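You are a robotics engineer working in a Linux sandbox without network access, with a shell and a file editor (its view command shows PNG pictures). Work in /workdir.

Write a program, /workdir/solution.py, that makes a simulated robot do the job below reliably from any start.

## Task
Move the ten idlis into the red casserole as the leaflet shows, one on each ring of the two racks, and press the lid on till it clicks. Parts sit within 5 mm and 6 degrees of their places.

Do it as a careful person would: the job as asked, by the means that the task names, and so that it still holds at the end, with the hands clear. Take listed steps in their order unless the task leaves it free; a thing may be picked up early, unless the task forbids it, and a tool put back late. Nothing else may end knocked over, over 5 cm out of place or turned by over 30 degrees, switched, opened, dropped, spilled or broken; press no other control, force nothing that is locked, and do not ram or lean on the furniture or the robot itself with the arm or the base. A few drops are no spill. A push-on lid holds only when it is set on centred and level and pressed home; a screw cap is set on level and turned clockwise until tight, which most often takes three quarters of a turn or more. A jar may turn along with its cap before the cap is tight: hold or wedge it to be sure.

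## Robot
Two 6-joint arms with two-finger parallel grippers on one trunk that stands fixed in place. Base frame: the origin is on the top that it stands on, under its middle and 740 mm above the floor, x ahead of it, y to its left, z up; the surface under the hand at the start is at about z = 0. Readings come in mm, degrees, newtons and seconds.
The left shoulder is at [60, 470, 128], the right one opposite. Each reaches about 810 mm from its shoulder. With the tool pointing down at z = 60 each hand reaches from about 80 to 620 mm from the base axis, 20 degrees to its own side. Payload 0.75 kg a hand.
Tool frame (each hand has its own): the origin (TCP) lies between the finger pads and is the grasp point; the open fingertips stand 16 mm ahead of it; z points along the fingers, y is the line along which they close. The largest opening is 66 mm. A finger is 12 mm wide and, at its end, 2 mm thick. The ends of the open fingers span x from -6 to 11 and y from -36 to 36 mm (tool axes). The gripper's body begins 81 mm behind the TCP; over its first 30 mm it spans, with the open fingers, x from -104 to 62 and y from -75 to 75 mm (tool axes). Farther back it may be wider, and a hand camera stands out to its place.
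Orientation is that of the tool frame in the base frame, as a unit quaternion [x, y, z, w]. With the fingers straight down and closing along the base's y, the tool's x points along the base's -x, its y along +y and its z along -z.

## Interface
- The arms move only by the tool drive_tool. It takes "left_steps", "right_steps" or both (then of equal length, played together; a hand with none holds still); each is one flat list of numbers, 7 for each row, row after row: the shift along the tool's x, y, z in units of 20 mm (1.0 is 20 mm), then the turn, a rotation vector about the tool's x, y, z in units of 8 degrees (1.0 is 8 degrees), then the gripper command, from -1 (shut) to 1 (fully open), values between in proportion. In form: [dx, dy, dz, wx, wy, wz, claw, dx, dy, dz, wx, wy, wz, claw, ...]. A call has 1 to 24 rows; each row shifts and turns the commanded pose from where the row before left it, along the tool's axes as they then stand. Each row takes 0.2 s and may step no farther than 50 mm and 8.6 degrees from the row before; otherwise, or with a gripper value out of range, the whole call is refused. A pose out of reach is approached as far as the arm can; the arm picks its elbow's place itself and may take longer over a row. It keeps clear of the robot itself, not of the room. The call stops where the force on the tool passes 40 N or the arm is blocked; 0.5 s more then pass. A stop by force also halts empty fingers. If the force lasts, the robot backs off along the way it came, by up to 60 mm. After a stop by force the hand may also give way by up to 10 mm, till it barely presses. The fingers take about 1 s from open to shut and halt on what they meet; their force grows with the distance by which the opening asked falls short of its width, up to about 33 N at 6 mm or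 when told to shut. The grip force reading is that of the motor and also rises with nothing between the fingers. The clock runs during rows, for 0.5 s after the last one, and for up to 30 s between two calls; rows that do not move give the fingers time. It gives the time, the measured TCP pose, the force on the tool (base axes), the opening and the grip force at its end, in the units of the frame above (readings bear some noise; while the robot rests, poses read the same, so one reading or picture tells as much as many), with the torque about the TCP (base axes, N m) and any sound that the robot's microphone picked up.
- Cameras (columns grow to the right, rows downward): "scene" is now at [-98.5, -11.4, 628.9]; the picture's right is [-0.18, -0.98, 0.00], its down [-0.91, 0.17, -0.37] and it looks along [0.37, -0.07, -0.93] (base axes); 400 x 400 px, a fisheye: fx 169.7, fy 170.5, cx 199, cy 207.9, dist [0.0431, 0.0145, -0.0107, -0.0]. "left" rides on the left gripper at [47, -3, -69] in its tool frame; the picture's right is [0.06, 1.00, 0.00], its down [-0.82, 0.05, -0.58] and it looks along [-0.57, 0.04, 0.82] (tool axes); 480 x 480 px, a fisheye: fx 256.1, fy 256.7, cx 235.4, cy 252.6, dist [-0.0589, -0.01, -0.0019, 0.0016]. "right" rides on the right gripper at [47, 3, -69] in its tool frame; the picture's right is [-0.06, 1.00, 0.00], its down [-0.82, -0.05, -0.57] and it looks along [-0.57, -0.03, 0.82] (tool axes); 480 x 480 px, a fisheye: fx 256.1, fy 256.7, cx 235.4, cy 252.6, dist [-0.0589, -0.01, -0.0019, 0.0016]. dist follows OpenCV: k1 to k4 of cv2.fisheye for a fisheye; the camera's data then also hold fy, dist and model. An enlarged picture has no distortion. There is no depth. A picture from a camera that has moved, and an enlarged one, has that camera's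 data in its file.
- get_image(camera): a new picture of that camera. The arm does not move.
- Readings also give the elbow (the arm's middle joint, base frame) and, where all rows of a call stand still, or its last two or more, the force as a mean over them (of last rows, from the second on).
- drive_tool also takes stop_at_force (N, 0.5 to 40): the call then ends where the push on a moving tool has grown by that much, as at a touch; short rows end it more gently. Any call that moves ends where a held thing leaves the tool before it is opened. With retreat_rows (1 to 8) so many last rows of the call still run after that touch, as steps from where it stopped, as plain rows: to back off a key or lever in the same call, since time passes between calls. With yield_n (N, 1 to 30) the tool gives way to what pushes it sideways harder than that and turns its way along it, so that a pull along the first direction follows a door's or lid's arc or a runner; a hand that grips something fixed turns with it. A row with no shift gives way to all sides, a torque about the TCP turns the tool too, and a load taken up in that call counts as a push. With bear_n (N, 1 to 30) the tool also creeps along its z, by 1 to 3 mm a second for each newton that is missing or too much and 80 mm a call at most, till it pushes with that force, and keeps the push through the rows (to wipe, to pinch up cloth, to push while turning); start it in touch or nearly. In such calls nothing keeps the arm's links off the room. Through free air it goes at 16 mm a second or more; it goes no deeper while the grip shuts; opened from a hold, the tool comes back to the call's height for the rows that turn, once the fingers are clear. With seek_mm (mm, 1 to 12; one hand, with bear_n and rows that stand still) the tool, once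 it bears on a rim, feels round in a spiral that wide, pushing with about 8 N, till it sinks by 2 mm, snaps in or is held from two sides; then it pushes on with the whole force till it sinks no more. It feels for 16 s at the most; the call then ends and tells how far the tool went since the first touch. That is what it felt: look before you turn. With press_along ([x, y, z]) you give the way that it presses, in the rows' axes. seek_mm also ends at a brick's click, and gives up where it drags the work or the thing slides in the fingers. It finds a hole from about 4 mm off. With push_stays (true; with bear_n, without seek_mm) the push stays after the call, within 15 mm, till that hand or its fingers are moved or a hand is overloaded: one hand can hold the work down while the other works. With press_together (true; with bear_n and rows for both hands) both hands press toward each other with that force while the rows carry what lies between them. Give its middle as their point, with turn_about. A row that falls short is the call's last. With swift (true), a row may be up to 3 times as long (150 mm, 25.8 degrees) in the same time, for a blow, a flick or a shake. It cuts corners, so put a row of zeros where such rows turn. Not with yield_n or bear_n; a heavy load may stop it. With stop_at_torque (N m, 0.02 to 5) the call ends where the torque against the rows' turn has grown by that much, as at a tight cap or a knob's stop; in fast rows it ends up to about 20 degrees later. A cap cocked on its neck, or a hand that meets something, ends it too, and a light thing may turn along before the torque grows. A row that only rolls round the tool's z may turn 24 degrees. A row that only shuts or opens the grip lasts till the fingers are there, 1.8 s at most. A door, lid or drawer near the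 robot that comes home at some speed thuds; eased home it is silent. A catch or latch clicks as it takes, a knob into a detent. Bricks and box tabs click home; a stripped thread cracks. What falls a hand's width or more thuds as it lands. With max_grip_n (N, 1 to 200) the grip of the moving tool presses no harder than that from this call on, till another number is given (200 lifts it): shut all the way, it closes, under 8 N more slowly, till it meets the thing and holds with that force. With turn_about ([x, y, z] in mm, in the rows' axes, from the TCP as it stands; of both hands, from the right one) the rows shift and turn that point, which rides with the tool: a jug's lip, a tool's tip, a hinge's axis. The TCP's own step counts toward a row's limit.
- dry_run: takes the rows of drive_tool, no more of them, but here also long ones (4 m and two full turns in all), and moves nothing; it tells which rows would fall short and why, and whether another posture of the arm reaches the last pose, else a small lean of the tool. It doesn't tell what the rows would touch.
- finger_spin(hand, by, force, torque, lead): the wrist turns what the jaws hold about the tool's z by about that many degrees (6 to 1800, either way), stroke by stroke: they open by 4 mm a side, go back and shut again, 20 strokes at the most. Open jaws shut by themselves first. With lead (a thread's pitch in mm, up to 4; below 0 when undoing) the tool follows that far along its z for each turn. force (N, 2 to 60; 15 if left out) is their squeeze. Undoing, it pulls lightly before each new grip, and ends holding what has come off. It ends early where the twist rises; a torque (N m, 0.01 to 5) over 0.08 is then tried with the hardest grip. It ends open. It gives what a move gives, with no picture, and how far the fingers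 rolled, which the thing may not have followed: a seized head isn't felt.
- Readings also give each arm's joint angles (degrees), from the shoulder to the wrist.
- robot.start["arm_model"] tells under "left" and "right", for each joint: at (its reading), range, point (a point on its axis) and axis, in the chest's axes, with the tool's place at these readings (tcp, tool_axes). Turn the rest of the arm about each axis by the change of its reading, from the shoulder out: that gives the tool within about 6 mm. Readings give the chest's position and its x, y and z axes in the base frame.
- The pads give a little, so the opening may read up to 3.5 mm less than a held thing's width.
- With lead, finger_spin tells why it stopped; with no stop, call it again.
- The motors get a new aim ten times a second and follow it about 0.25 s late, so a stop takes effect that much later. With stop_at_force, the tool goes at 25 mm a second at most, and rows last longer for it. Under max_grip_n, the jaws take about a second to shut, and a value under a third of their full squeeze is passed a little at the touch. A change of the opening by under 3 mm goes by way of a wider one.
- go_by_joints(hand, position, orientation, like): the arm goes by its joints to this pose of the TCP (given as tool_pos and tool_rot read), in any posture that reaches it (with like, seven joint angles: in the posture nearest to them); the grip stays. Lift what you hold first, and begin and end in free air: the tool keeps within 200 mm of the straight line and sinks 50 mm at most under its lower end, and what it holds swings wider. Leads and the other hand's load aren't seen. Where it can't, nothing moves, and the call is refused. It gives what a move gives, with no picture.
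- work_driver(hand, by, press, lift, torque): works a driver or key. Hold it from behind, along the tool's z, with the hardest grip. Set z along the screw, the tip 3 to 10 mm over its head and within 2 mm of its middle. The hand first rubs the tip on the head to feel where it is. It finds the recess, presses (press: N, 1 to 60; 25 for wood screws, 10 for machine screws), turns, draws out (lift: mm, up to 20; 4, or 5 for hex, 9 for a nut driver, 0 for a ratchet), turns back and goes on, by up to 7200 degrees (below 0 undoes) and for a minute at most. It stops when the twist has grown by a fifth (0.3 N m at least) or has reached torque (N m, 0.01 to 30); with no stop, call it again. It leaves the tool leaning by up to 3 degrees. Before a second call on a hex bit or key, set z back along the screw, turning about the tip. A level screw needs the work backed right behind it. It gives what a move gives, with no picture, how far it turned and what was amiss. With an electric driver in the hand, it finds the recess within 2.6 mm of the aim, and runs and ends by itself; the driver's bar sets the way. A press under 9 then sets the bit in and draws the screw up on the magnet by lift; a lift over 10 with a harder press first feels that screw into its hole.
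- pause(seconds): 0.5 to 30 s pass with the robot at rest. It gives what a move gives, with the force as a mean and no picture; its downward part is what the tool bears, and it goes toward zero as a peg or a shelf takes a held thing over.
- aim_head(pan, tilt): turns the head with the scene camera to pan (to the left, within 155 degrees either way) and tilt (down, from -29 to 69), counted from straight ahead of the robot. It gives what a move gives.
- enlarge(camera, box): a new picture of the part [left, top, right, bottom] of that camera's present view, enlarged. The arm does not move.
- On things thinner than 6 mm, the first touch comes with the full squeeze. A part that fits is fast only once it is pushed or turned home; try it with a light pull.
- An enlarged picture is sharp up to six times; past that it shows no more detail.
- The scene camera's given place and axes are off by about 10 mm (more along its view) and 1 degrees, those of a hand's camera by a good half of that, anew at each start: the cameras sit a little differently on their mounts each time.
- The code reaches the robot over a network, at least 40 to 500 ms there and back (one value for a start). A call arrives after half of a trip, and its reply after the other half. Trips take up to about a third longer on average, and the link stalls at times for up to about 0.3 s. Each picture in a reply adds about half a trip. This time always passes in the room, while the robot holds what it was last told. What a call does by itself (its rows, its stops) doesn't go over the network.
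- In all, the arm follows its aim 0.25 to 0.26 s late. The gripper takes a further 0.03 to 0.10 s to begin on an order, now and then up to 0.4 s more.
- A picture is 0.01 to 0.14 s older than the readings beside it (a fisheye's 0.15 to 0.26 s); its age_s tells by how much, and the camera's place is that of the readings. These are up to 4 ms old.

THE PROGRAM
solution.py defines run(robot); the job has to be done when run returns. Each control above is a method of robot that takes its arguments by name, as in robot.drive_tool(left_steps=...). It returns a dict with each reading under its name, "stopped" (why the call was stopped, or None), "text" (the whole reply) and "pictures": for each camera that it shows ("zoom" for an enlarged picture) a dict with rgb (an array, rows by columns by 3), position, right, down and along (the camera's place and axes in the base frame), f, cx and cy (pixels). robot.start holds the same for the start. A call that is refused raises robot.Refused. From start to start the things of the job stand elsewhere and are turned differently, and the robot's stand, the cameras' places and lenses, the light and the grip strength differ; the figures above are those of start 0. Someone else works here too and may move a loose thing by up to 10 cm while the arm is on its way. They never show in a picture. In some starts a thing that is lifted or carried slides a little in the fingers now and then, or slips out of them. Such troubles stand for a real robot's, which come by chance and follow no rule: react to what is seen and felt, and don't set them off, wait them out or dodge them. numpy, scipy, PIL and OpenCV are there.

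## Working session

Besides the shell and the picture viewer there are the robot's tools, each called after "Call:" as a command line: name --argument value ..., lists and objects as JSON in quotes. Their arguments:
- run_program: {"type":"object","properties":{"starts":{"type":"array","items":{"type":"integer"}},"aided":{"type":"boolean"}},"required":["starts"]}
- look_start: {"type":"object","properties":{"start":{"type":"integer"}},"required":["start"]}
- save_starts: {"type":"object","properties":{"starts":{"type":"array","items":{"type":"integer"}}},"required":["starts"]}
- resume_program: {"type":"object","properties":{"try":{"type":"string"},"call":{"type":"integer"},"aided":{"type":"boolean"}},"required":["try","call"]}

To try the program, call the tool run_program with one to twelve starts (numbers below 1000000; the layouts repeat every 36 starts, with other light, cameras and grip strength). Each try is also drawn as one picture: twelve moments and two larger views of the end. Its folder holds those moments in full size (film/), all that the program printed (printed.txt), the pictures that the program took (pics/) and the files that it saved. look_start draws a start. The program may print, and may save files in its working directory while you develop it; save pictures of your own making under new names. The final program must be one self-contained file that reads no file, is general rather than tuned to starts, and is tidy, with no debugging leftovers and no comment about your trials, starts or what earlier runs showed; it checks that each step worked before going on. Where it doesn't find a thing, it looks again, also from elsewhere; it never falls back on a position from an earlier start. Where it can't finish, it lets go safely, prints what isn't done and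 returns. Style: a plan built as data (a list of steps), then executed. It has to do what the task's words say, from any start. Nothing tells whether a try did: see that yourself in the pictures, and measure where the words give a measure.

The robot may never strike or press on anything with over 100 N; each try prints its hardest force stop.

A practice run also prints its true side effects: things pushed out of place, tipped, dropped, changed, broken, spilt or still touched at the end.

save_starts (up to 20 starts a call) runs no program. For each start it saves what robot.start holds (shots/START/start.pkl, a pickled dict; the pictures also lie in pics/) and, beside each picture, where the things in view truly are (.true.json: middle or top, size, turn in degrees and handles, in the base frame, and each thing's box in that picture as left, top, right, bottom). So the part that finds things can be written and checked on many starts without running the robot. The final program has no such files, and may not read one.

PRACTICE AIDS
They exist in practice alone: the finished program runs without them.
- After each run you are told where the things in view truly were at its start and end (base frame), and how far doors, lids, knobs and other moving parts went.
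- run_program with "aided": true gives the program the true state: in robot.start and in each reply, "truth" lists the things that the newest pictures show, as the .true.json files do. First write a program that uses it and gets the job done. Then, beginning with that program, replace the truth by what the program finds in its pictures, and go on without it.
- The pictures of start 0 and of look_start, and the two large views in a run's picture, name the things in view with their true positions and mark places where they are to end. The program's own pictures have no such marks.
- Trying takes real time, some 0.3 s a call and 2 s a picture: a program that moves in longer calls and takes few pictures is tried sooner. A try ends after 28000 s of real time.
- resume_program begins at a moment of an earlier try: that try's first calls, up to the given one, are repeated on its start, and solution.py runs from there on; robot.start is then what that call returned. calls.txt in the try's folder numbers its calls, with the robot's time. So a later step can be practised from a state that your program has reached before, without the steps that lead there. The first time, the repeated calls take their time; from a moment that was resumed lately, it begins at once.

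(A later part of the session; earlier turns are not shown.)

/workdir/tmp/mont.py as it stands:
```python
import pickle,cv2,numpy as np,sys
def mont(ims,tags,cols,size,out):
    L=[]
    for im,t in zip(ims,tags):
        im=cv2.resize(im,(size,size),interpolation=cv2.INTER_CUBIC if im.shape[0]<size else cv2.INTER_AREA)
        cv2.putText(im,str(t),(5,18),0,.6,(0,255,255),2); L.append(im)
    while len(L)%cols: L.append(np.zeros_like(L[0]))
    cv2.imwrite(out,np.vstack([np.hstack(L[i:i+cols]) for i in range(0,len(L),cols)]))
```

```bash
cd /workdir && cat src/sight.py src/calib.py src/world.py
```

```text
# ---------------------------------------------------------------- finding things

LEAFLET_WIDTH, LEAFLET_DEPTH, LEAFLET_HEIGHT = 420.0, 193.0, 265.0
TABLE, TABLE_HALF = frame([400, -130, 0]), 820.0
ROUGH = np.array([15, 15, 8, 1.5, 1.5, 20])
LEVEL = np.array([15, 15, 2, 0.3, 0.3, 20])


class Head:
    """The scene camera. It gives one sharp view of the table, stitched from enlarged parts."""
    PARTS = ([195, 110, 355, 270], [60, 120, 205, 265], [140, 180, 260, 300], [140, 110, 260, 230])
    error_spread = np.array([10, 10, 12, 1, 1, 1])

    def __init__(self, robot):
        self.robot, self.errors = robot, np.zeros(6)

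    def true_camera(self, reported, errors):
        return nudged(reported, errors)

    def look(self):
        focal, size, middle = 480.0, (1400, 800), np.array([620.0, 400.0])
        rgb, filled = np.zeros(size[::-1] + (3,), np.float32), np.zeros(size[::-1], bool)
        for box in self.PARTS:
            part = self.robot.enlarge(camera="scene", box=box)["pictures"]["zoom"]
            grow = focal / part["f"]
            warp = np.c_[grow * np.eye(2), middle - grow * np.array([part["cx"], part["cy"]])]
            piece = cv2.warpAffine(np.float32(part["rgb"]), warp, size, flags=cv2.INTER_CUBIC,
                                   borderMode=cv2.BORDER_REPLICATE)
            covered = cv2.warpAffine(np.ones(np.shape(part["rgb"])[:2], np.float32), warp, size) > 0.99
            if (covered & filled).any():
                piece *= rgb[covered & filled].mean(axis=0) / piece[covered & filled].mean(axis=0)
            rgb[covered], filled = piece[covered], filled | covered
        view = View(dict(part, rgb=rgb, f=focal, cx=middle[0], cy=middle[1]), self)
        view.clear = np.float32(filled)
        return view


def knob_kind(view, pose):
    """Tells the racks, by their red or black knobs, from the steamer plates with their grey posts."""
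    knob, face = (colours_on(view, pose, circle(radius, z, 24)) for radius, z in ((3, 22), (40, 3)))
    if not len(knob) or not len(face):
        return None
    if np.median(redness(knob)) > 0.2:
        return LARGE_RACK
    return SMALL_RACK if np.median(knob) < 0.4 * np.median(face) else PLATE


def looks_like(view, kind, pose):
    """Whether the colours within a fitted outline suit the kind."""
    if kind in (*RACKS, PLATE):
        return knob_kind(view, pose) is kind
    inside = colours_on(view, pose, circle(0.6 * kind.radius, kind.profile[0][1], 36))
    if len(inside) < 6:
        return False
    if kind is IDLI:
        return np.median(inside) > 60 and np.median(redness(inside)) < 0.12
    return (np.median(redness(inside)) > 0.2) == (kind is LID)


def find_things(view, kind, around, half, count, slack):
    """Fits of up to count things of a kind within half of a pose, the clearest first."""
    fits = []
    for guess in find_round(view, kind, around, half, count + 5):
        if kind is IDLI or looks_like(view, kind, guess):
            fit = fit_outline(view, kind, guess, slack, reach=4 + kind.radius / 12)
            if (fit.shown > 0.45 and fit.matched > (0.75 if kind is IDLI else 0.5) and looks_like(view, kind, fit.pose)
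                    and all(apart(fit.pose, other.pose) > kind.radius for other in fits)):
                fits.append(fit)
    return sorted(fits, key=lambda fit: -fit.matched * np.sqrt(fit.shown))[:count]


def find_leaflet(view):
    """The pose of the standing leaflet, from where its light front meets the dark table."""
    half, layer = LEAFLET_WIDTH / 2, np.log(cv2.GaussianBlur(view.layer(BRIGHT), (0, 0), 1.0) + 8)
    along, up = np.linspace(-half + 15, half - 15, 24), np.linspace(10, 70, 6)
    edges = np.array([(y, 0) for y in along] + [(y, z) for y in (-half, half) for z in up])
    inward = np.array([(0, 1)] * len(along) + [(y, 0) for y in (1, -1) for _ in up])

    def front(points):
        y, z = points.T
        return np.c_[(z / LEAFLET_HEIGHT - 1) * LEAFLET_DEPTH / 2, y, z]

    places = np.dstack(np.meshgrid(np.arange(500, 760, 5), np.arange(-380, 120, 5), [0])).reshape(-1, 1, 3)
    best = (0.0, None)
    for yaw in range(-12, 13, 2):
        inner, outer = (view.read(layer, view.project(places + front(edges + 5 * way * inward) @ turn("z", yaw).T))
                        for way in (1, -1))
        score = np.clip(inner - outer, 0, 0.6).mean(axis=1)
        if score.max() > best[0]:
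            best = (score.max(), frame(places[score.argmax(), 0], turn("z", yaw)))
    return best[1] if best[0] > 0.25 else None


# ---------------------------------------------------------------- calibration

FINGER_EDGES = [((-1, 33, 16), (-10.3, 33, -34), 14), ((0.5, 33, 16), (7.5, 33, 16), 6),
                ((8.75, 35, 16), (15.6, 45.2, -14), 14)]


def find_mount(hand, views):
    """The camera's pose on the gripper, from the edges of the open fingers in the mean of its pictures."""
    points = np.vstack([np.linspace(start, end, count + 1)[1:] for start, end, count in FINGER_EDGES])
    ahead = points + np.vstack([np.tile(0.1 * unit(np.subtract(end, start)), (count, 1))
                                for start, end, count in FINGER_EDGES])
    points, ahead = (np.vstack([half, half * [1, -1, 1]]) for half in (points, ahead))
    view = copy.copy(views[0])
    view.pose, view.clear = hand.given_mount, np.ones_like(view.clear)
    darkness = -np.sqrt(np.mean([other.rgb.mean(axis=2) for other in views], axis=0).clip(0))
    pixels = view.project(points)
    across = unit(view.project(ahead) - pixels)[:, ::-1] * [1, -1]
    middles = view.project(np.c_[np.full(len(points), 4), 34 * np.sign(points[:, 1]), np.zeros(len(points))])
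    across *= np.sign(((pixels - middles) * across).sum(axis=1))[:, None]

    shifts = np.mgrid[-18:19:1.2, -12:13:1.2, -24:25:1.5].reshape(3, -1).T
    tried, blurred = view.project(points + shifts[:, None]), cv2.GaussianBlur(darkness, (0, 0), 1.0)
    fall = view.read(blurred, tried - 2 * across) - view.read(blurred, tried + 2 * across)
    pose = frame(shifts[np.clip(fall, -1, 1.5).mean(axis=1).argmax()])
    for reach in (4.0, 2.5):
        pixels = view.project(carry(pose, points))
        offset, _ = find_edges(view, darkness, pixels, across, reach)
        marks = Marks(points, pixels + offset[:, None] * across, across)
        pose = solve_pose(view, pose, marks, np.eye(4), np.array([20, 20, 20, 0.3, 0.3, 0.3]), 0.5)
    if np.median(abs(marks.misses(view, pose))) > 1.0:
        raise Trouble(f"the {hand.side} camera does not show the fingertips clearly")
    return frame(FINGERTIPS[:3, 3] - carry(pose, FINGERTIPS[:3, 3])) @ hand.given_mount


def adjust(cameras, sightings, footing):
    """Finds the errors of the arms and cameras, and the things' places, under which all pictures agree.

    A sighting is (view, thing, marks); footing gives the height at which a thing rests and its doubt."""
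    things = list(dict.fromkeys(thing for _, thing, _ in sightings))
    sizes = [len(camera.errors) for camera in cameras] + [6] * len(things)
    part = {owner: np.arange(end - size, end) for owner, size, end in zip(cameras + things, sizes, np.cumsum(sizes))}
    for softness in (16, 8, 4, 2, 1, 1):
        off, spread, probes = np.zeros(sum(sizes)), np.ones(sum(sizes)), {}
        for camera in cameras:
            off[part[camera]], spread[part[camera]] = camera.errors, camera.error_spread
        for thing in things:
            height, doubt = footing(thing)
            off[part[thing]] = change_between(level(thing.pose, height), thing.pose)
            spread[part[thing]] = [50, 50, doubt, 0.1, 0.1, 5 if thing.kind in RACKS else 0.1]
        normal, pull = np.diag(1 / spread**2), off / spread**2
        for view, thing, marks in sightings:
            camera = view.camera
            if view not in probes:
                view.pose = camera.true_camera(view.reported, camera.errors)
                tried = camera.errors + 0.01 * np.eye(len(camera.errors))
                probes[view] = view.pose @ np.linalg.inv([camera.true_camera(view.reported, e) for e in tried])
            misses, slopes = marks.misses(view, thing.pose), marks.slopes(view, thing.pose)
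            slopes = np.c_[slopes @ change_between(thing.pose, probes[view] @ thing.pose).T / 0.01, slopes]
            weighted = slopes.T * trust(misses, 0.6 * softness) * softness**2 * 12 / len(misses)
            both = np.r_[part[camera], part[thing]]
            normal[np.ix_(both, both)] += weighted @ slopes
            pull[both] += weighted @ misses
        step = -np.linalg.solve(normal, pull)
        for camera in cameras:
            camera.errors = camera.errors + step[part[camera]]
        for thing in things:
            thing.pose = nudged(thing.pose, step[part[thing]])


# ---------------------------------------------------------------- what is where

IDLI_COUNT = 10


class World:
    """The robot and all that it knows of the things on the table."""

    def __init__(self, robot):
        self.robot, self.head = robot, Head(robot)
        self.hands = {side: Hand(robot, side) for side in SHOULDER}
        self.things, self.leaflet = [], None
        self.back = self.left_end = 0.0  # the hands stay within the part of the table where things were seen

    def every(self, *kinds):
        return [thing for thing in self.things if thing.kind in kinds]

    def the(self, kind):
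        if not self.every(kind):
            raise Trouble(f"the {kind.name} is not to be seen")
        return self.every(kind)[0]

    def inside(self, thing):
        """Whether a thing lies in or on the casserole."""
        return thing.kind is not CASSEROLE and any(apart(thing.pose, pot.pose) < 113 for pot in self.every(CASSEROLE))

    def footing(self, thing):
        """The height at which a thing outside the casserole rests, and how far that is in doubt."""
        gap = min([apart(thing.pose, plate.pose) for plate in self.every(PLATE)], default=np.inf)
        if thing.kind is not IDLI or gap > 125:
            return 0.0, 0.4
        return (5.0, 1.0) if gap < 85 else (2.0, 3.0)

    def survey(self, view, slack):
        """Takes the things outside the casserole from a view of the whole table; those in it move with it."""
        contents = [thing for thing in self.things if self.inside(thing)]
        before, self.things = self.every(CASSEROLE), []
        for kind, count in ((CASSEROLE, 1), (LID, 1), (SMALL_RACK, 1), (LARGE_RACK, 1), (PLATE, 2), (IDLI, IDLI_COUNT)):
            found = [Thing(kind, fit.pose) for fit in find_things(view, kind, TABLE, TABLE_HALF, count + 2, slack)]
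            self.things += [thing for thing in found if not self.inside(thing)][:count]
        for old, new in zip(before, self.every(CASSEROLE)):
            for thing in contents:
                thing.pose = frame((new.pose - old.pose)[:3, 3] * [1, 1, 0]) @ thing.pose
        self.things += contents
        self.leaflet = find_leaflet(view)
        far = np.max([thing.pose[:2, 3] for thing in self.things] + [[700, 520]], axis=0)
        self.back, self.left_end = np.maximum(far + [62, 110], [self.back, self.left_end])

    def sightings(self, view, doubt, turned):
        """The marks of the known things near a camera, each sought within doubt of its place."""
        found, by_hand = [], view.camera is not self.head
        for thing in self.every(IDLI, CASSEROLE, LID, *RACKS):
            if by_hand and apart(thing.pose, view.pose) > (200 if doubt > 30 else 330):
                continue
            if by_hand and thing.kind in RACKS:
                fit = fit_rack(view, thing.pose, ROUGH * [2, 2, 2, 4, 4, 1], reach=doubt)
                if fit.shown * fit.matched > 0.4:
                    if thing not in turned:
                        turned.add(thing)
                        thing.pose = frame(thing.pose[:3, 3], turn("z", heading_of(fit.pose)))
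                    fifths = round((heading_of(fit.pose) - heading_of(thing.pose)) / 72)
                    found.append((view, thing, fit.marks._replace(points=fit.marks.points @ turn("z", 72 * fifths).T)))
            else:
                found += [(view, thing, fit.marks)
                          for fit in find_things(view, thing.kind, thing.pose, doubt, 1, ROUGH * [1, 1, 2, 2, 2, 1])]
        return found

    def calibrate(self, overview, views):
        """Works out how the arms' readings and the cameras are off, from views of the same things."""
        for hand in self.hands.values():
            hand.mount = find_mount(hand, [view for view in views if view.camera is hand])
        turned = set()
        for doubt in (48, 20, 10):
            for view in views:
                view.camera.place_view(view)
            sightings = [sighting for view in (*views, overview) for sighting in self.sightings(view, doubt, turned)]
            adjust([self.head, *self.hands.values()], sightings, self.footing)
        return sightings
```

```bash
cd /workdir && cat src/plan.py src/job.py tmp/main1.py tmp/dbg.py
```

```text
# ---------------------------------------------------------------- keeping clear

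def box_points(xs, ys, zs):
    grid = [np.linspace(low, high, 2 + int((high - low) / 22)) for low, high in (xs, ys, zs)]
    points = np.stack(np.meshgrid(*grid), axis=-1).reshape(-1, 3)
    on_faces = np.isclose(points, [xs[0], ys[0], zs[0]]) | np.isclose(points, [xs[1], ys[1], zs[1]])
    return points[on_faces.sum(axis=1) >= 2]


GRIPPER_BODY = np.vstack([box_points((40, 64), (-12, 12), (-100, -58)), box_points((-30, 30), (-75, 75), (-111, -81)),
                          box_points((-104, -35), (-24, 24), (-140, -81)),
                          *[circle(45, z, 10) for z in (-140, -175, -210, -245)]])
ROBOT_SOLIDS = [(0, 0, 0, 52, 0, 700)] + [(x, y, 0, radius, 0, top) for x, y, _ in SHOULDER.values()
                                          for radius, top in ((105, 25), (55, 190))]
JOINT_LOW, JOINT_HIGH = np.array([-120, -100, 28, -150, 12, -172]), np.array([120, 68, 170, 150, 123, 172])


def within_reach(hand, poses):
    joints = joints_for(hand.side, poses) - hand.errors[:6]
    spans = np.linalg.norm(poses[..., :2, 3] - SHOULDER[hand.side][:2], axis=-1)
    return ((joints > JOINT_LOW) & (joints < JOINT_HIGH)).all(axis=-1) & (spans > 150)


def gaps(world, poses, points, leave_out=None):
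    """For each pose, how near the points that ride on it come to each obstacle; one column an obstacle."""
    x, y, z = np.moveaxis(np.float32(poses[:, :3, :3] @ points.T + poses[:, :3, 3:]), 1, 0)
    solids = ROBOT_SOLIDS + [(*thing.pose[:2, 3], inner, outer, thing.pose[2, 3] + bottom, thing.pose[2, 3] + top)
                             for thing in world.things if thing is not leave_out
                             for inner, outer, bottom, top in thing.kind.solids]
    found = [z.min(axis=1) + 6, world.back - x.max(axis=1), world.left_end - y.max(axis=1)]
    for middle_x, middle_y, inner, outer, bottom, top in np.float32(solids):
        radius = np.hypot(x - middle_x, y - middle_y)
        aside = np.maximum(radius - outer, inner - radius) if inner else radius - outer
        above = np.maximum(z - top, bottom - z)
        outside = np.hypot(np.maximum(aside, 0), np.maximum(above, 0))
        found.append((outside + np.minimum(np.maximum(aside, above), 0)).min(axis=1))
    x, y, z = np.moveaxis(abs(carry(np.linalg.inv(world.leaflet), np.dstack([x, y, z]))), 2, 0)
    slant = unit(np.array([LEAFLET_HEIGHT, LEAFLET_DEPTH / 2]))
    front, side = slant[0] * x + slant[1] * (z - LEAFLET_HEIGHT), y - LEAFLET_WIDTH / 2
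    found.append(np.maximum(front, side).min(axis=1) - 4)
    return np.transpose(found)


def hand_points(hand, opening=FULL_OPENING, loaded=True):
    load = [carry(hand.hold, hand.held.kind.hull)] if hand.held and loaded else []
    return np.vstack([GRIPPER_BODY, *finger_points(opening), *load])


def best_pose(world, hand, poses, costs, heights=(0,), leave_out=None, least_gap=1.5):
    """The cheapest and roomiest of the tool poses that the open hand can take at all these heights above it."""
    poses, costs = poses.reshape(-1, 4, 4), np.broadcast_to(costs, poses.shape[:-2]).ravel()
    reached = np.all([within_reach(hand, raised(poses, height)) for height in heights], axis=0)
    if not reached.any():
        return None
    poses, points = poses[reached], hand_points(hand, loaded=False)
    room = np.min([gaps(world, raised(poses, height), points, leave_out) for height in heights], axis=0)
    costs = costs[reached] + 3 * np.exp((least_gap - room.clip(0)) / 4).sum(axis=1)
    costs[room.min(axis=1) < least_gap] = np.inf
    return poses[costs.argmin()] if np.isfinite(costs.min()) else None


def route(world, hand, target):
    """Waypoints of the lowest way to the target on which the hand and its load keep clear of everything."""
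    start, points = hand.pose, hand_points(hand, hand.width)

    def room(poses):
        return gaps(world, poses, points, hand.held).min(axis=1)

    for margin in (20, 10):
        for height in range(40, 260, 15):
            up, over = (raised(pose, max(height - pose[2, 3], 0)) for pose in (start, target))
            middle = sweep(hand.side, up, over, 10.0)
            middle = middle[len(middle) // 2]
            inward = np.r_[unit(SHOULDER[hand.side][:2] - middle[:2, 3]), 0]
            for via in ([], *([frame(pull * inward) @ middle] for pull in (70, 140, 210))):
                corners = [up, *via, over]
                path = np.concatenate([[up], *(sweep(hand.side, a, b, 20.0) for a, b in zip(corners, corners[1:]))])
                if not within_reach(hand, path[1:]).all():
                    continue
                clear = room(path)
                near_ends = [clear[i] - 1 + 0.2 * np.linalg.norm(path[:, :3, 3] - path[i, :3, 3], axis=1) for i in (0, -1)]
                if (clear >= np.clip(np.min(near_ends, axis=0), 3, margin)).all():
                    ends = [pose for pose, end in ((up, start), (over, target)) if pose[2, 3] == end[2, 3]]
                    return [pose for pose in corners if not any(pose is end for end in ends)] + [target]
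    raise Trouble(f"the {hand.side} hand finds no clear way")


# ---------------------------------------------------------------- the work

PAD = np.array([4.0, 0.0, 8.0])  # where a thing's grasp point lies in the tool frame
HOVER = 60.0
YAWS = np.arange(-165.0, 166.0, 15.0)


def tool_at(point, axes, point_in_tool):
    return frame(point - axes @ point_in_tool, axes)


class Job:
    def __init__(self, robot):
        self.robot, self.world = robot, World(robot)
        self.left, self.right = self.world.hands["left"], self.world.hands["right"]

    # ---- getting about

    def travel(self, hand, target):
        other = self.left if hand is self.right else self.right
        if apart(other.pose, other.rest) > 40:
            other.move(*route(self.world, other, other.rest))
        hand.move(*route(self.world, hand, target))

    def vantage(self, hand, pose, distance, turned=0.0, least_gap=15):
        """A tool pose from which the hand camera looks down on a place."""
        yaw, pitch = np.meshgrid(np.arange(-150.0, 151, 15), np.arange(0.0, 46, 9))
        poses = tool_at(pose[:3, 3], tool_axes(bearing(hand.side, pose[:3, 3]) + yaw, pitch), [30, 0, distance])
        return best_pose(self.world, hand, poses, abs(yaw - turned) / 60 + pitch / 20, least_gap=least_gap)

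    # ---- getting to know the table and the robot's own errors

    def prepare(self):
        world = self.world
        for hand in (self.left, self.right):
            hand.start_afresh(hand.rest)
        self.robot.aim_head(pan=0, tilt=55)
        overview = world.head.look()
        world.survey(overview, ROUGH)
        idlis = [thing for thing in world.every(IDLI) if self.vantage(self.left, thing.pose, 150, 0, 35) is not None]
        spread = [min(idlis, key=lambda thing: apart(thing.pose, self.left.rest))]
        while len(spread) < min(4, len(idlis)):
            spread.append(max(idlis, key=lambda thing: min(apart(thing.pose, other.pose) for other in spread)))
        looks = [(self.left, thing, 150, turned) for thing, turned in zip(spread, (0, 60, 0, -60))]
        looks += [(self.left, spread[0], 110, -90)]
        looks += [(self.right, world.the(kind), distance, turned) for kind, distance, turned in (
            (LID, 200, 0), (LARGE_RACK, 150, 0), (SMALL_RACK, 130, -75), (SMALL_RACK, 170, 60), (CASSEROLE, 230, 0))]
        views = []
        for hand, thing, distance, turned in looks:
            pose = self.vantage(hand, thing.pose, distance, turned, 35)
            if pose is not None:
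                self.travel(hand, pose)
                views.append(hand.look())
        self.sightings = world.calibrate(overview, views)
        overview.pose = world.head.true_camera(overview.reported, world.head.errors)
        exact = [thing for thing in world.things if thing.kind is not PLATE]
        world.survey(overview, LEVEL)

    # ---- taking hold

    def choose_grasp(self, hand, thing, pitches):
        yaw, pitch = np.meshgrid(YAWS, pitches)
        axes = tool_axes(bearing(hand.side, thing.pose[:3, 3]) + yaw, pitch)
        poses = tool_at(carry(thing.pose, thing.kind.grasp_point), axes, PAD)
        return best_pose(self.world, hand, poses, abs(yaw) / 200 + abs(pitch - pitches[0]) / 20,
                         (0, 20, HOVER), leave_out=thing)

    def locate(self, hand, thing):
        """Looks for a thing from where the hand is, and notes where it lies."""
        view = hand.look()
        if thing.kind in RACKS:
            fit = fit_rack(view, thing.pose, ROUGH, reach=30)
            fits = [fit] if fit.shown * fit.matched > 0.3 else []
        else:
            fits = find_things(view, thing.kind, thing.pose, 30, 1, LEVEL)
        if not fits:
            raise Trouble(f"the {thing.name} is not where it was")
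        thing.pose = fits[0].pose

    def pick(self, hand, thing, pitches):
        for _ in range(3):
            grasp, before = self.choose_grasp(hand, thing, pitches), thing.pose
            if grasp is None:
                raise Trouble(f"the {hand.side} hand has no room to take the {thing.name}")
            self.travel(hand, raised(grasp, HOVER))
            self.locate(hand, thing)
            if apart(before, thing.pose) < 10:
                break
        grasp = tool_at(carry(thing.pose, thing.kind.grasp_point), grasp[:3, :3], PAD)
        self.lower(hand, grasp, (25, 0))
        hand.set_opening(0, max_grip_n=thing.kind.grip_force)
        LOG("grasp", thing.name, hand.width)
        hand.held, hand.hold = thing, np.linalg.inv(hand.pose) @ thing.pose
        hand.move(raised(hand.pose, 35), step=12)
        self.check_hold(hand, hand.look())

    def check_hold(self, hand, view):
        thing, before = hand.held, hand.hold
        if thing.kind in RACKS:
            fit = fit_rack(view, view.tool @ hand.hold, np.array([4, 4, 4, 5, 5, 5]))
        else:
            fit = fit_outline(view, thing.kind, view.tool @ hand.hold, np.array([5, 5, 5, 2, 2, 2]))
        if fit.matched > 0.5:
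            hand.hold = np.linalg.inv(view.tool) @ fit.pose
        LOG("hold", hand.width, round(fit.shown, 2), round(fit.matched, 2), change_between(before, hand.hold))

    def lower(self, hand, pose, heights):
        for height in heights:
            hand.move(raised(pose, height), step=12)
            LOG("first", height, change_between(raised(pose, height), hand.pose)[:3])
            if hand.settle(raised(pose, height)) > 3:
                raise Trouble(f"the {hand.side} hand does not get down to its place")

    # ---- setting down

    def choose_release(self, hand, target, hover):
        kind = hand.held.kind
        turns = np.arange(0.0, 360, 72 if kind in RACKS else 6)
        axes = hand.hold[:3, :3].T
        if kind is IDLI:
            axes = tool_axes(0, min(tilt_of(hand.hold), 25))
        poses = tool_at(carry(target, kind.grasp_point), target[:3, :3] @ turn("z", turns) @ axes,
                        carry(hand.hold, kind.grasp_point))
        costs = [abs(wrap(heading_of(pose) - bearing(hand.side, pose[:3, 3]))) / 200 for pose in poses]
        release = best_pose(self.world, hand, poses, costs, (0, 20, 40, hover), leave_out=hand.held)
        if release is None:
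            raise Trouble(f"the {hand.side} hand has no room to set the {kind.name} down")
        return release

    def let_go(self, hand, height):
        hand.held.pose = hand.pose @ hand.hold
        hand.held = None
        hand.set_opening(FULL_OPENING)
        hand.move(raised(hand.pose, height), step=20)

    def free_spot(self):
        """A clear place on the table that both hands reach."""
        x, y = np.mgrid[130:421:10, -130:131:10].reshape(2, -1)
        spots = frame(np.c_[x, y, np.zeros_like(x)])
        room = gaps(self.world, spots, np.zeros((1, 3)) + [0, 0, 1], self.left.held)[:, 1:].min(axis=1)
        far = np.max([np.linalg.norm(spots[:, :2, 3] - shoulder[:2], axis=1) for shoulder in SHOULDER.values()], axis=0)
        return spots[(np.minimum(room, 90) - far / 10 - 1000 * (far > 610)).argmax()]

    def hand_over(self, idli):
        self.pick(self.left, idli, (15, 24, 32, 39, 45))
        release = self.choose_release(self.left, raised(self.free_spot(), 1.5), 40)
        self.travel(self.left, raised(release, 30))
        self.left.move(release, step=12)
        self.left.settle(release, 1.5)
        self.let_go(self.left, 45)
        idli.pose = level(idli.pose, 0)

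    def seat_rack(self, kind):
        world, hand = self.world, self.right
        rack, pot = world.the(kind), world.the(CASSEROLE)
        self.travel(hand, self.vantage(hand, pot.pose, 230))
        self.locate(hand, pot)
        self.pick(hand, rack, (10, 17, 24, 30))
        seat = frame([*pot.pose[:2, 3], SEAT_HEIGHT[kind]])
        hover = 112 - SEAT_HEIGHT[kind]
        release = self.choose_release(hand, seat, hover)
        self.travel(hand, raised(release, hover))
        self.check_hold(hand, hand.look())
        release = self.choose_release(hand, seat, hover)
        self.lower(hand, release, (95 - SEAT_HEIGHT[kind], 55, 40, 20, 1) if kind is SMALL_RACK else (43, 32, 16, 1))
        self.let_go(hand, hover)
        view = hand.look()
        fit = fit_rack(view, rack.pose, ROUGH)
        LOG("rack", fit.shown, fit.matched, change_between(seat, fit.pose))
        rack.pose = fit.pose

    def seat_idli(self, kind, ring):
        world, hand = self.world, self.right
        rack = world.the(kind)
        loose = [thing for thing in world.every(IDLI) if not world.inside(thing)]
        idli = min(loose, key=lambda thing: apart(thing.pose, frame([150, -50, 0])))
        if self.choose_grasp(hand, idli, (15, 20)) is None:
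            self.hand_over(idli)
        self.pick(hand, idli, (15, 20))
        hover = 112 - SEAT_HEIGHT[kind]
        release = self.choose_release(hand, frame(carry(rack.pose, RINGS[ring])), hover)
        self.travel(hand, raised(release, hover))
        view = hand.look()
        self.check_hold(hand, view)
        fit = fit_rack(view, rack.pose, np.array([4, 4, 2, 0.5, 0.5, 3]))
        LOG("rack", fit.shown, fit.matched, change_between(rack.pose, fit.pose))
        seat = frame(carry(fit.pose, RINGS[ring]))
        release = tool_at(carry(seat, IDLI.grasp_point), release[:3, :3], carry(hand.hold, IDLI.grasp_point))
        self.lower(hand, release, (20, 1))
        self.let_go(hand, hover)
        fit = fit_outline(hand.look(), IDLI, seat, LEVEL)
        LOG("idli", fit.shown, fit.matched, change_between(seat, fit.pose))

    def seat_lid(self):
        world, hand = self.world, self.right
        lid, pot = world.the(LID), world.the(CASSEROLE)
        self.travel(hand, self.vantage(hand, pot.pose, 230))
        self.locate(hand, pot)
        self.pick(hand, lid, (0, 8, 15))
        seat = frame([*pot.pose[:2, 3], SEAT_HEIGHT[LID]])
        release = self.choose_release(hand, seat, 35)
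        self.travel(hand, raised(release, 35))
        self.check_hold(hand, hand.look())
        release = self.choose_release(hand, seat, 35)
        self.lower(hand, release, (16,))
def run(robot):
    robot = Spy(robot); job = Job(robot)
    try:
        job.prepare()
        for h in job.world.hands.values(): LOG(h.errors, change_between(h.given_mount, h.mount)[:3])
        LOG([(t.name, t.pose[:3, 3]) for t in job.world.things])
        for kind in RACKS:
            job.seat_rack(kind)
            for ring in range(5):
                job.seat_idli(kind, ring)
        job.seat_lid()
        job.world.head.look()
    except Exception:
        import traceback; print(traceback.format_exc()[-900:])
    pickle.dump((robot.start, robot.calls), open('calls.pkl', 'wb'))


import pickle, time
np.set_printoptions(suppress=True, linewidth=200, precision=1)
_lines = []
def LOG(*a):
    _lines.append(' '.join(f'{x:.2f}' if isinstance(x, float) else str(x) for x in a)); open('log.txt', 'w').write('\n'.join(_lines) + '\n')
class Spy:
    def __init__(self, robot): self._r = robot; self.start = robot.start; self.Refused = robot.Refused; self.calls = []; self.truth = robot.start.get('truth')
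    def __getattr__(self, name):
        def call(**k):
            r = getattr(self._r, name)(**k); self.calls.append((name, k, r))
            if 'truth' in r: self.truth = r['truth']
            odd = [(x, r[x]) for x in r if not x.startswith(('left_', 'right_', 'chest', 'head', 'time', 'text', 'truth', 'pictures', 'stopped', 'taken')) and 'allow a turn' not in x and 'times;' not in x]
            if odd or r.get('stopped'): LOG('ODD', len(self.calls), name, r.get('stopped'), odd)
            return r
        return call
```

View /workdir/start0/pics/000_scene.png

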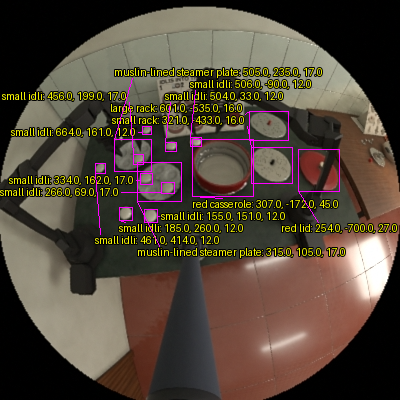

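```bash
cd /workdir && ls . runs runs/012_start0 tmp shots | head -150; cat runs/012_start0/log.txt; cat tmp/pics.py tmp/an8.py
```

```text
.:
build.sh
pics
runs
shots
solution.py
src
start0
tmp

runs:
003_start1
004_start0
005_start0
006_start0
007_start0
008_start1
008_start10
008_start3
008_start8
009_start0
009_start1
010_start1
011_start0
012_start0

runs/012_start0:
calls.pkl
calls.txt
film
film.png
log.txt
pics
printed.txt
solution.py

shots:
0
1
10
11
12
13
14
15
16
17
18
19
2
20
21
22
23
24
25
26
27
28
29
3
30
31
32
33
34
35
4
5
6
7
8
9

tmp:
a.png
an1.py
an2.py
an3.py
an4.py
an5.py
an6.py
an7.py
an8.py
b.png
boxchk.py
cal0.pkl
cal1.pkl
cas100.png
cas150.png
cas235.png
core.py
dbg.py
exp2.py
exp_main.py
fing.pkl
fit1.pkl
fit10.pkl
fit3.pkl
fit8.pkl
geo_old.py
lib.py
m1.py
m2.py
m3.py
m4.py
main1.py
mont.py
pics.py
prof
sc0.png
sc1.png
sc2.png
t1.py
t2.py
t2p.py
t3.py
tab.py
view_old.py
vk.py
ODD 4 enlarge None [('1.63 times; it has an f, cx and cy of its own', '')]
ODD 5 enlarge None [('2.01 times; it has an f, cx and cy of its own', '')]
ODD 6 enlarge None [('2.93 times; it has an f, cx and cy of its own', '')]
ODD 7 enlarge None [('2.89 times; it has an f, cx and cy of its own', '')]
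ODD 8 drive_tool None [("left joints allow a turn about the tool's z of", [170.0, -170.0])]
ODD 9 get_image None [('taken', '')]
  pic 9
ODD 10 drive_tool None [("left joints allow a turn about the tool's z of", [210.0, -130.0])]
ODD 11 get_image None [('taken', '')]
  pic 11
ODD 12 drive_tool None [("left joints allow a turn about the tool's z of", [170.0, -170.0])]
ODD 13 get_image None [('taken', '')]
  pic 13
ODD 14 drive_tool None [("left joints allow a turn about the tool's z of", [110.0, -230.0])]
ODD 15 get_image None [('taken', '')]
  pic 15
ODD 16 drive_tool None [("left joints allow a turn about the tool's z of", [90.0, -260.0])]
ODD 17 get_image None [('taken', '')]
  pic 17
ODD 18 drive_tool None [("left joints allow a turn about the tool's z of", [170.0, -170.0])]
ODD 19 drive_tool None [("right joints allow a turn about the tool's z of", [170.0, -170.0])]
ODD 20 get_image None [('taken', '')]
  pic 20
ODD 21 drive_tool None [("right joints allow a turn about the tool's z of", [170.0, -170.0])]
ODD 22 get_image None [('taken', '')]
  pic 22
ODD 23 drive_tool None [("right joints allow a turn about the tool's z of", [100.0, -240.0])]
ODD 24 get_image None [('taken', '')]
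  pic 24
ODD 25 drive_tool None [("right joints allow a turn about the tool's z of", [230.0, -120.0])]
ODD 26 get_image None [('taken', '')]
  pic 26
ODD 27 drive_tool None [("right joints allow a turn about the tool's z of", [170.0, -170.0])]
ODD 28 get_image None [('taken', '')]
  pic 28
[ 0.7  0.1  0.  -3.4 -1.1  0.2  0.  -0.4 -0. ] [  5.4   0.9 -10.3]
[ 0.1 -0.  -0.  -0.8 -0.1 -0.9 -0.2  0.1 -0.1] [ 8.  -2.  -2.7]
[('casserole', array([ 308.2, -174.2,   -6.1])), ('lid', array([ 252.8, -702. ,   -2.1])), ('small rack', array([ 319.4, -432. ,    3.8])), ('large rack', array([ 596.8, -534.7,    3.1])), ('steamer plate', array([500.5, 229. ,   9.3])), ('steamer plate', array([312.7, 101.4,  10.1])), ('idli', array([641. , 321.2,   2.7])), ('idli', array([660.5, 156.2,   2.3])), ('idli', array([460. , 407.2,   4. ])), ('idli', array([501.4,  30.2,   3.2])), ('idli', array([502.3, -91.8,   3.3])), ('idli', array([186.3, 255.8,   4.6])), ('idli', array([156.1, 148.7,   3.7])), ('idli', array([337.6, 160.7,   1.5])), ('idli', array([461.5, 197.2,  -0.3])), ('idli', array([269.4,  67.7,   1.5]))]
ODD 29 drive_tool None [("right joints allow a turn about the tool's z of", [170.0, -170.0])]
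ODD 30 get_image None [('taken', '')]
  pic 30
ODD 31 drive_tool None [("right joints allow a turn about the tool's z of", [170.0, -170.0])]
ODD 32 get_image None [('taken', '')]
  pic 32
ODD 33 drive_tool None [("right joints allow a turn about the tool's z of", [170.0, -170.0])]
first 25 [-3.  -0.7 -2.9]
ODD 34 drive_tool None [("right joints allow a turn about the tool's z of", [170.0, -170.0])]
ODD 35 drive_tool None [("right joints allow a turn about the tool's z of", [170.0, -170.0])]
ODD 36 drive_tool None [("right joints allow a turn about the tool's z of", [170.0, -170.0])]
first 0 [-0.5 -0.5  0.7]
ODD 37 drive_tool None [("right joints allow a turn about the tool's z of", [170.0, -170.0])]
ODD 38 drive_tool None [("right joints allow a turn about the tool's z of", [170.0, -170.0])]
grasp small rack 14.80
ODD 39 drive_tool None [("right joints allow a turn about the tool's z of", [170.0, -170.0])]
ODD 40 get_image None [('taken', '')]
  pic 40
hold 14.80 0.61 1.00 [-1.2  0.7  0.8  0.  -0.2  0.1]
ODD 41 drive_tool None [("right joints allow a turn about the tool's z of", [130.0, -210.0])]
ODD 42 get_image None [('taken', '')]
  pic 42
hold 14.80 0.61 1.00 [ 0. -0. -0.  0.  0.  0.]
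ODD 43 drive_tool None [("right joints allow a turn about the tool's z of", [130.0, -210.0])]
first 89.00 [-0.3 -0.2 -2.4]
ODD 44 drive_tool None [("right joints allow a turn about the tool's z of", [130.0, -210.0])]
ODD 45 drive_tool None [("right joints allow a turn about the tool's z of", [130.0, -210.0])]
ODD 46 drive_tool None [("right joints allow a turn about the tool's z of", [130.0, -210.0])]
ODD 47 drive_tool None [("right joints allow a turn about the tool's z of", [130.0, -210.0])]
ODD 48 drive_tool None [("right joints allow a turn about the tool's z of", [130.0, -210.0])]
ODD 49 drive_tool None [("right joints allow a turn about the tool's z of", [130.0, -220.0])]
first 55 [-0.1  0.4  4.5]
ODD 50 drive_tool None [("right joints allow a turn about the tool's z of", [130.0, -220.0])]
ODD 51 drive_tool None [("right joints allow a turn about the tool's z of", [130.0, -220.0])]
ODD 52 drive_tool None [("right joints allow a turn about the tool's z of", [130.0, -220.0])]
first 40 [ 0.4  0.7 -0.6]
ODD 53 drive_tool None [("right joints allow a turn about the tool's z of", [130.0, -220.0])]
ODD 54 drive_tool None [("right joints allow a turn about the tool's z of", [130.0, -220.0])]
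ODD 55 drive_tool None [("right joints allow a turn about the tool's z of", [130.0, -220.0])]
ODD 56 drive_tool None [("right joints allow a turn about the tool's z of", [130.0, -210.0])]
ODD 57 drive_tool None [("right joints allow a turn about the tool's z of", [130.0, -210.0])]
ODD 58 drive_tool None [("right joints allow a turn about the tool's z of", [130.0, -220.0])]
first 20 [0.2 1.6 4.7]
ODD 59 drive_tool None [("right joints allow a turn about the tool's z of", [130.0, -220.0])]
ODD 60 drive_tool None [("right joints allow a turn about the tool's z of", [130.0, -220.0])]
first 1 [0.9 0.8 5.3]
ODD 61 drive_tool None [("right joints allow a turn about the tool's z of", [130.0, -220.0])]
ODD 62 drive_tool None [("right joints allow a turn about the tool's z of", [130.0, -220.0])]
ODD 63 drive_tool None [("right joints allow a turn about the tool's z of", [130.0, -220.0])]
ODD 64 drive_tool None [("right joints allow a turn about the tool's z of", [130.0, -220.0])]
ODD 65 drive_tool None [("right joints allow a turn about the tool's z of", [130.0, -220.0])]
ODD 66 drive_tool None [("right joints allow a turn about the tool's z of", [130.0, -220.0])]
ODD 67 drive_tool None [("right joints allow a turn about the tool's z of", [130.0, -210.0])]
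ODD 68 get_image None [('taken', '')]
  pic 68
rack 0.99 1.00 [-0.8  1.1  7.5  0.3  0.7 -0. ]
import sys,glob; sys.path.insert(0,'/workdir/tmp')
from mont import *
run=sys.argv[1]; fs=sorted(glob.glob(f'/workdir/runs/{run}/pics/*.png'),key=lambda f:int(f.split('/')[-1].split('_')[0]))
if len(sys.argv)>2:
    sel=sys.argv[2]
    if ':' in sel:
        a,b=[int(x) if x else None for x in sel.split(':')]; fs=fs[a:b]
    else: fs=[f for f in fs if int(f.split('/')[-1].split('_')[0]) in [int(x) for x in sel.split(',')]]
cols=int(sys.argv[3]) if len(sys.argv)>3 else 4; size=int(sys.argv[4]) if len(sys.argv)>4 else 360
mont([cv2.imread(f) for f in fs],[f.split('/')[-1][:-4] for f in fs],cols,size,'/workdir/tmp/a.png')
from lib import *
np.set_printoptions(precision=2)
start,calls=pickle.load(open('../runs/012_start0/calls.pkl','rb'))
cmd=None;q0=c0=np.zeros(6)
for i,(n,k,r) in enumerate(calls,1):
    if n=='go_by_joints' and k['hand']=='right': cmd=frame(k['position'],Rotation.from_quat(k['orientation']).as_matrix())
    if n=='drive_tool' and 'right_steps' in k:
        rows=np.reshape(k['right_steps'],(-1,7))
        for w in rows: cmd=cmd@frame(w[:3]*20,Rotation.from_rotvec(w[3:6]*8,degrees=True).as_matrix())
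        m=frame(r['right_tool_pos'],Rotation.from_quat(r['right_tool_rot']).as_matrix())
        q,c=joints_for('right',m),joints_for('right',cmd)
        if i>32: print(i,len(rows),'dcmd',(c-c0)[[0,1,2,4]],'dq',(q-q0)[[0,1,2,4]],'lag',(c-q)[[0,1,2,4]],m[:3,3],r['right_contact_force'])
        q0,c0=q,c
```

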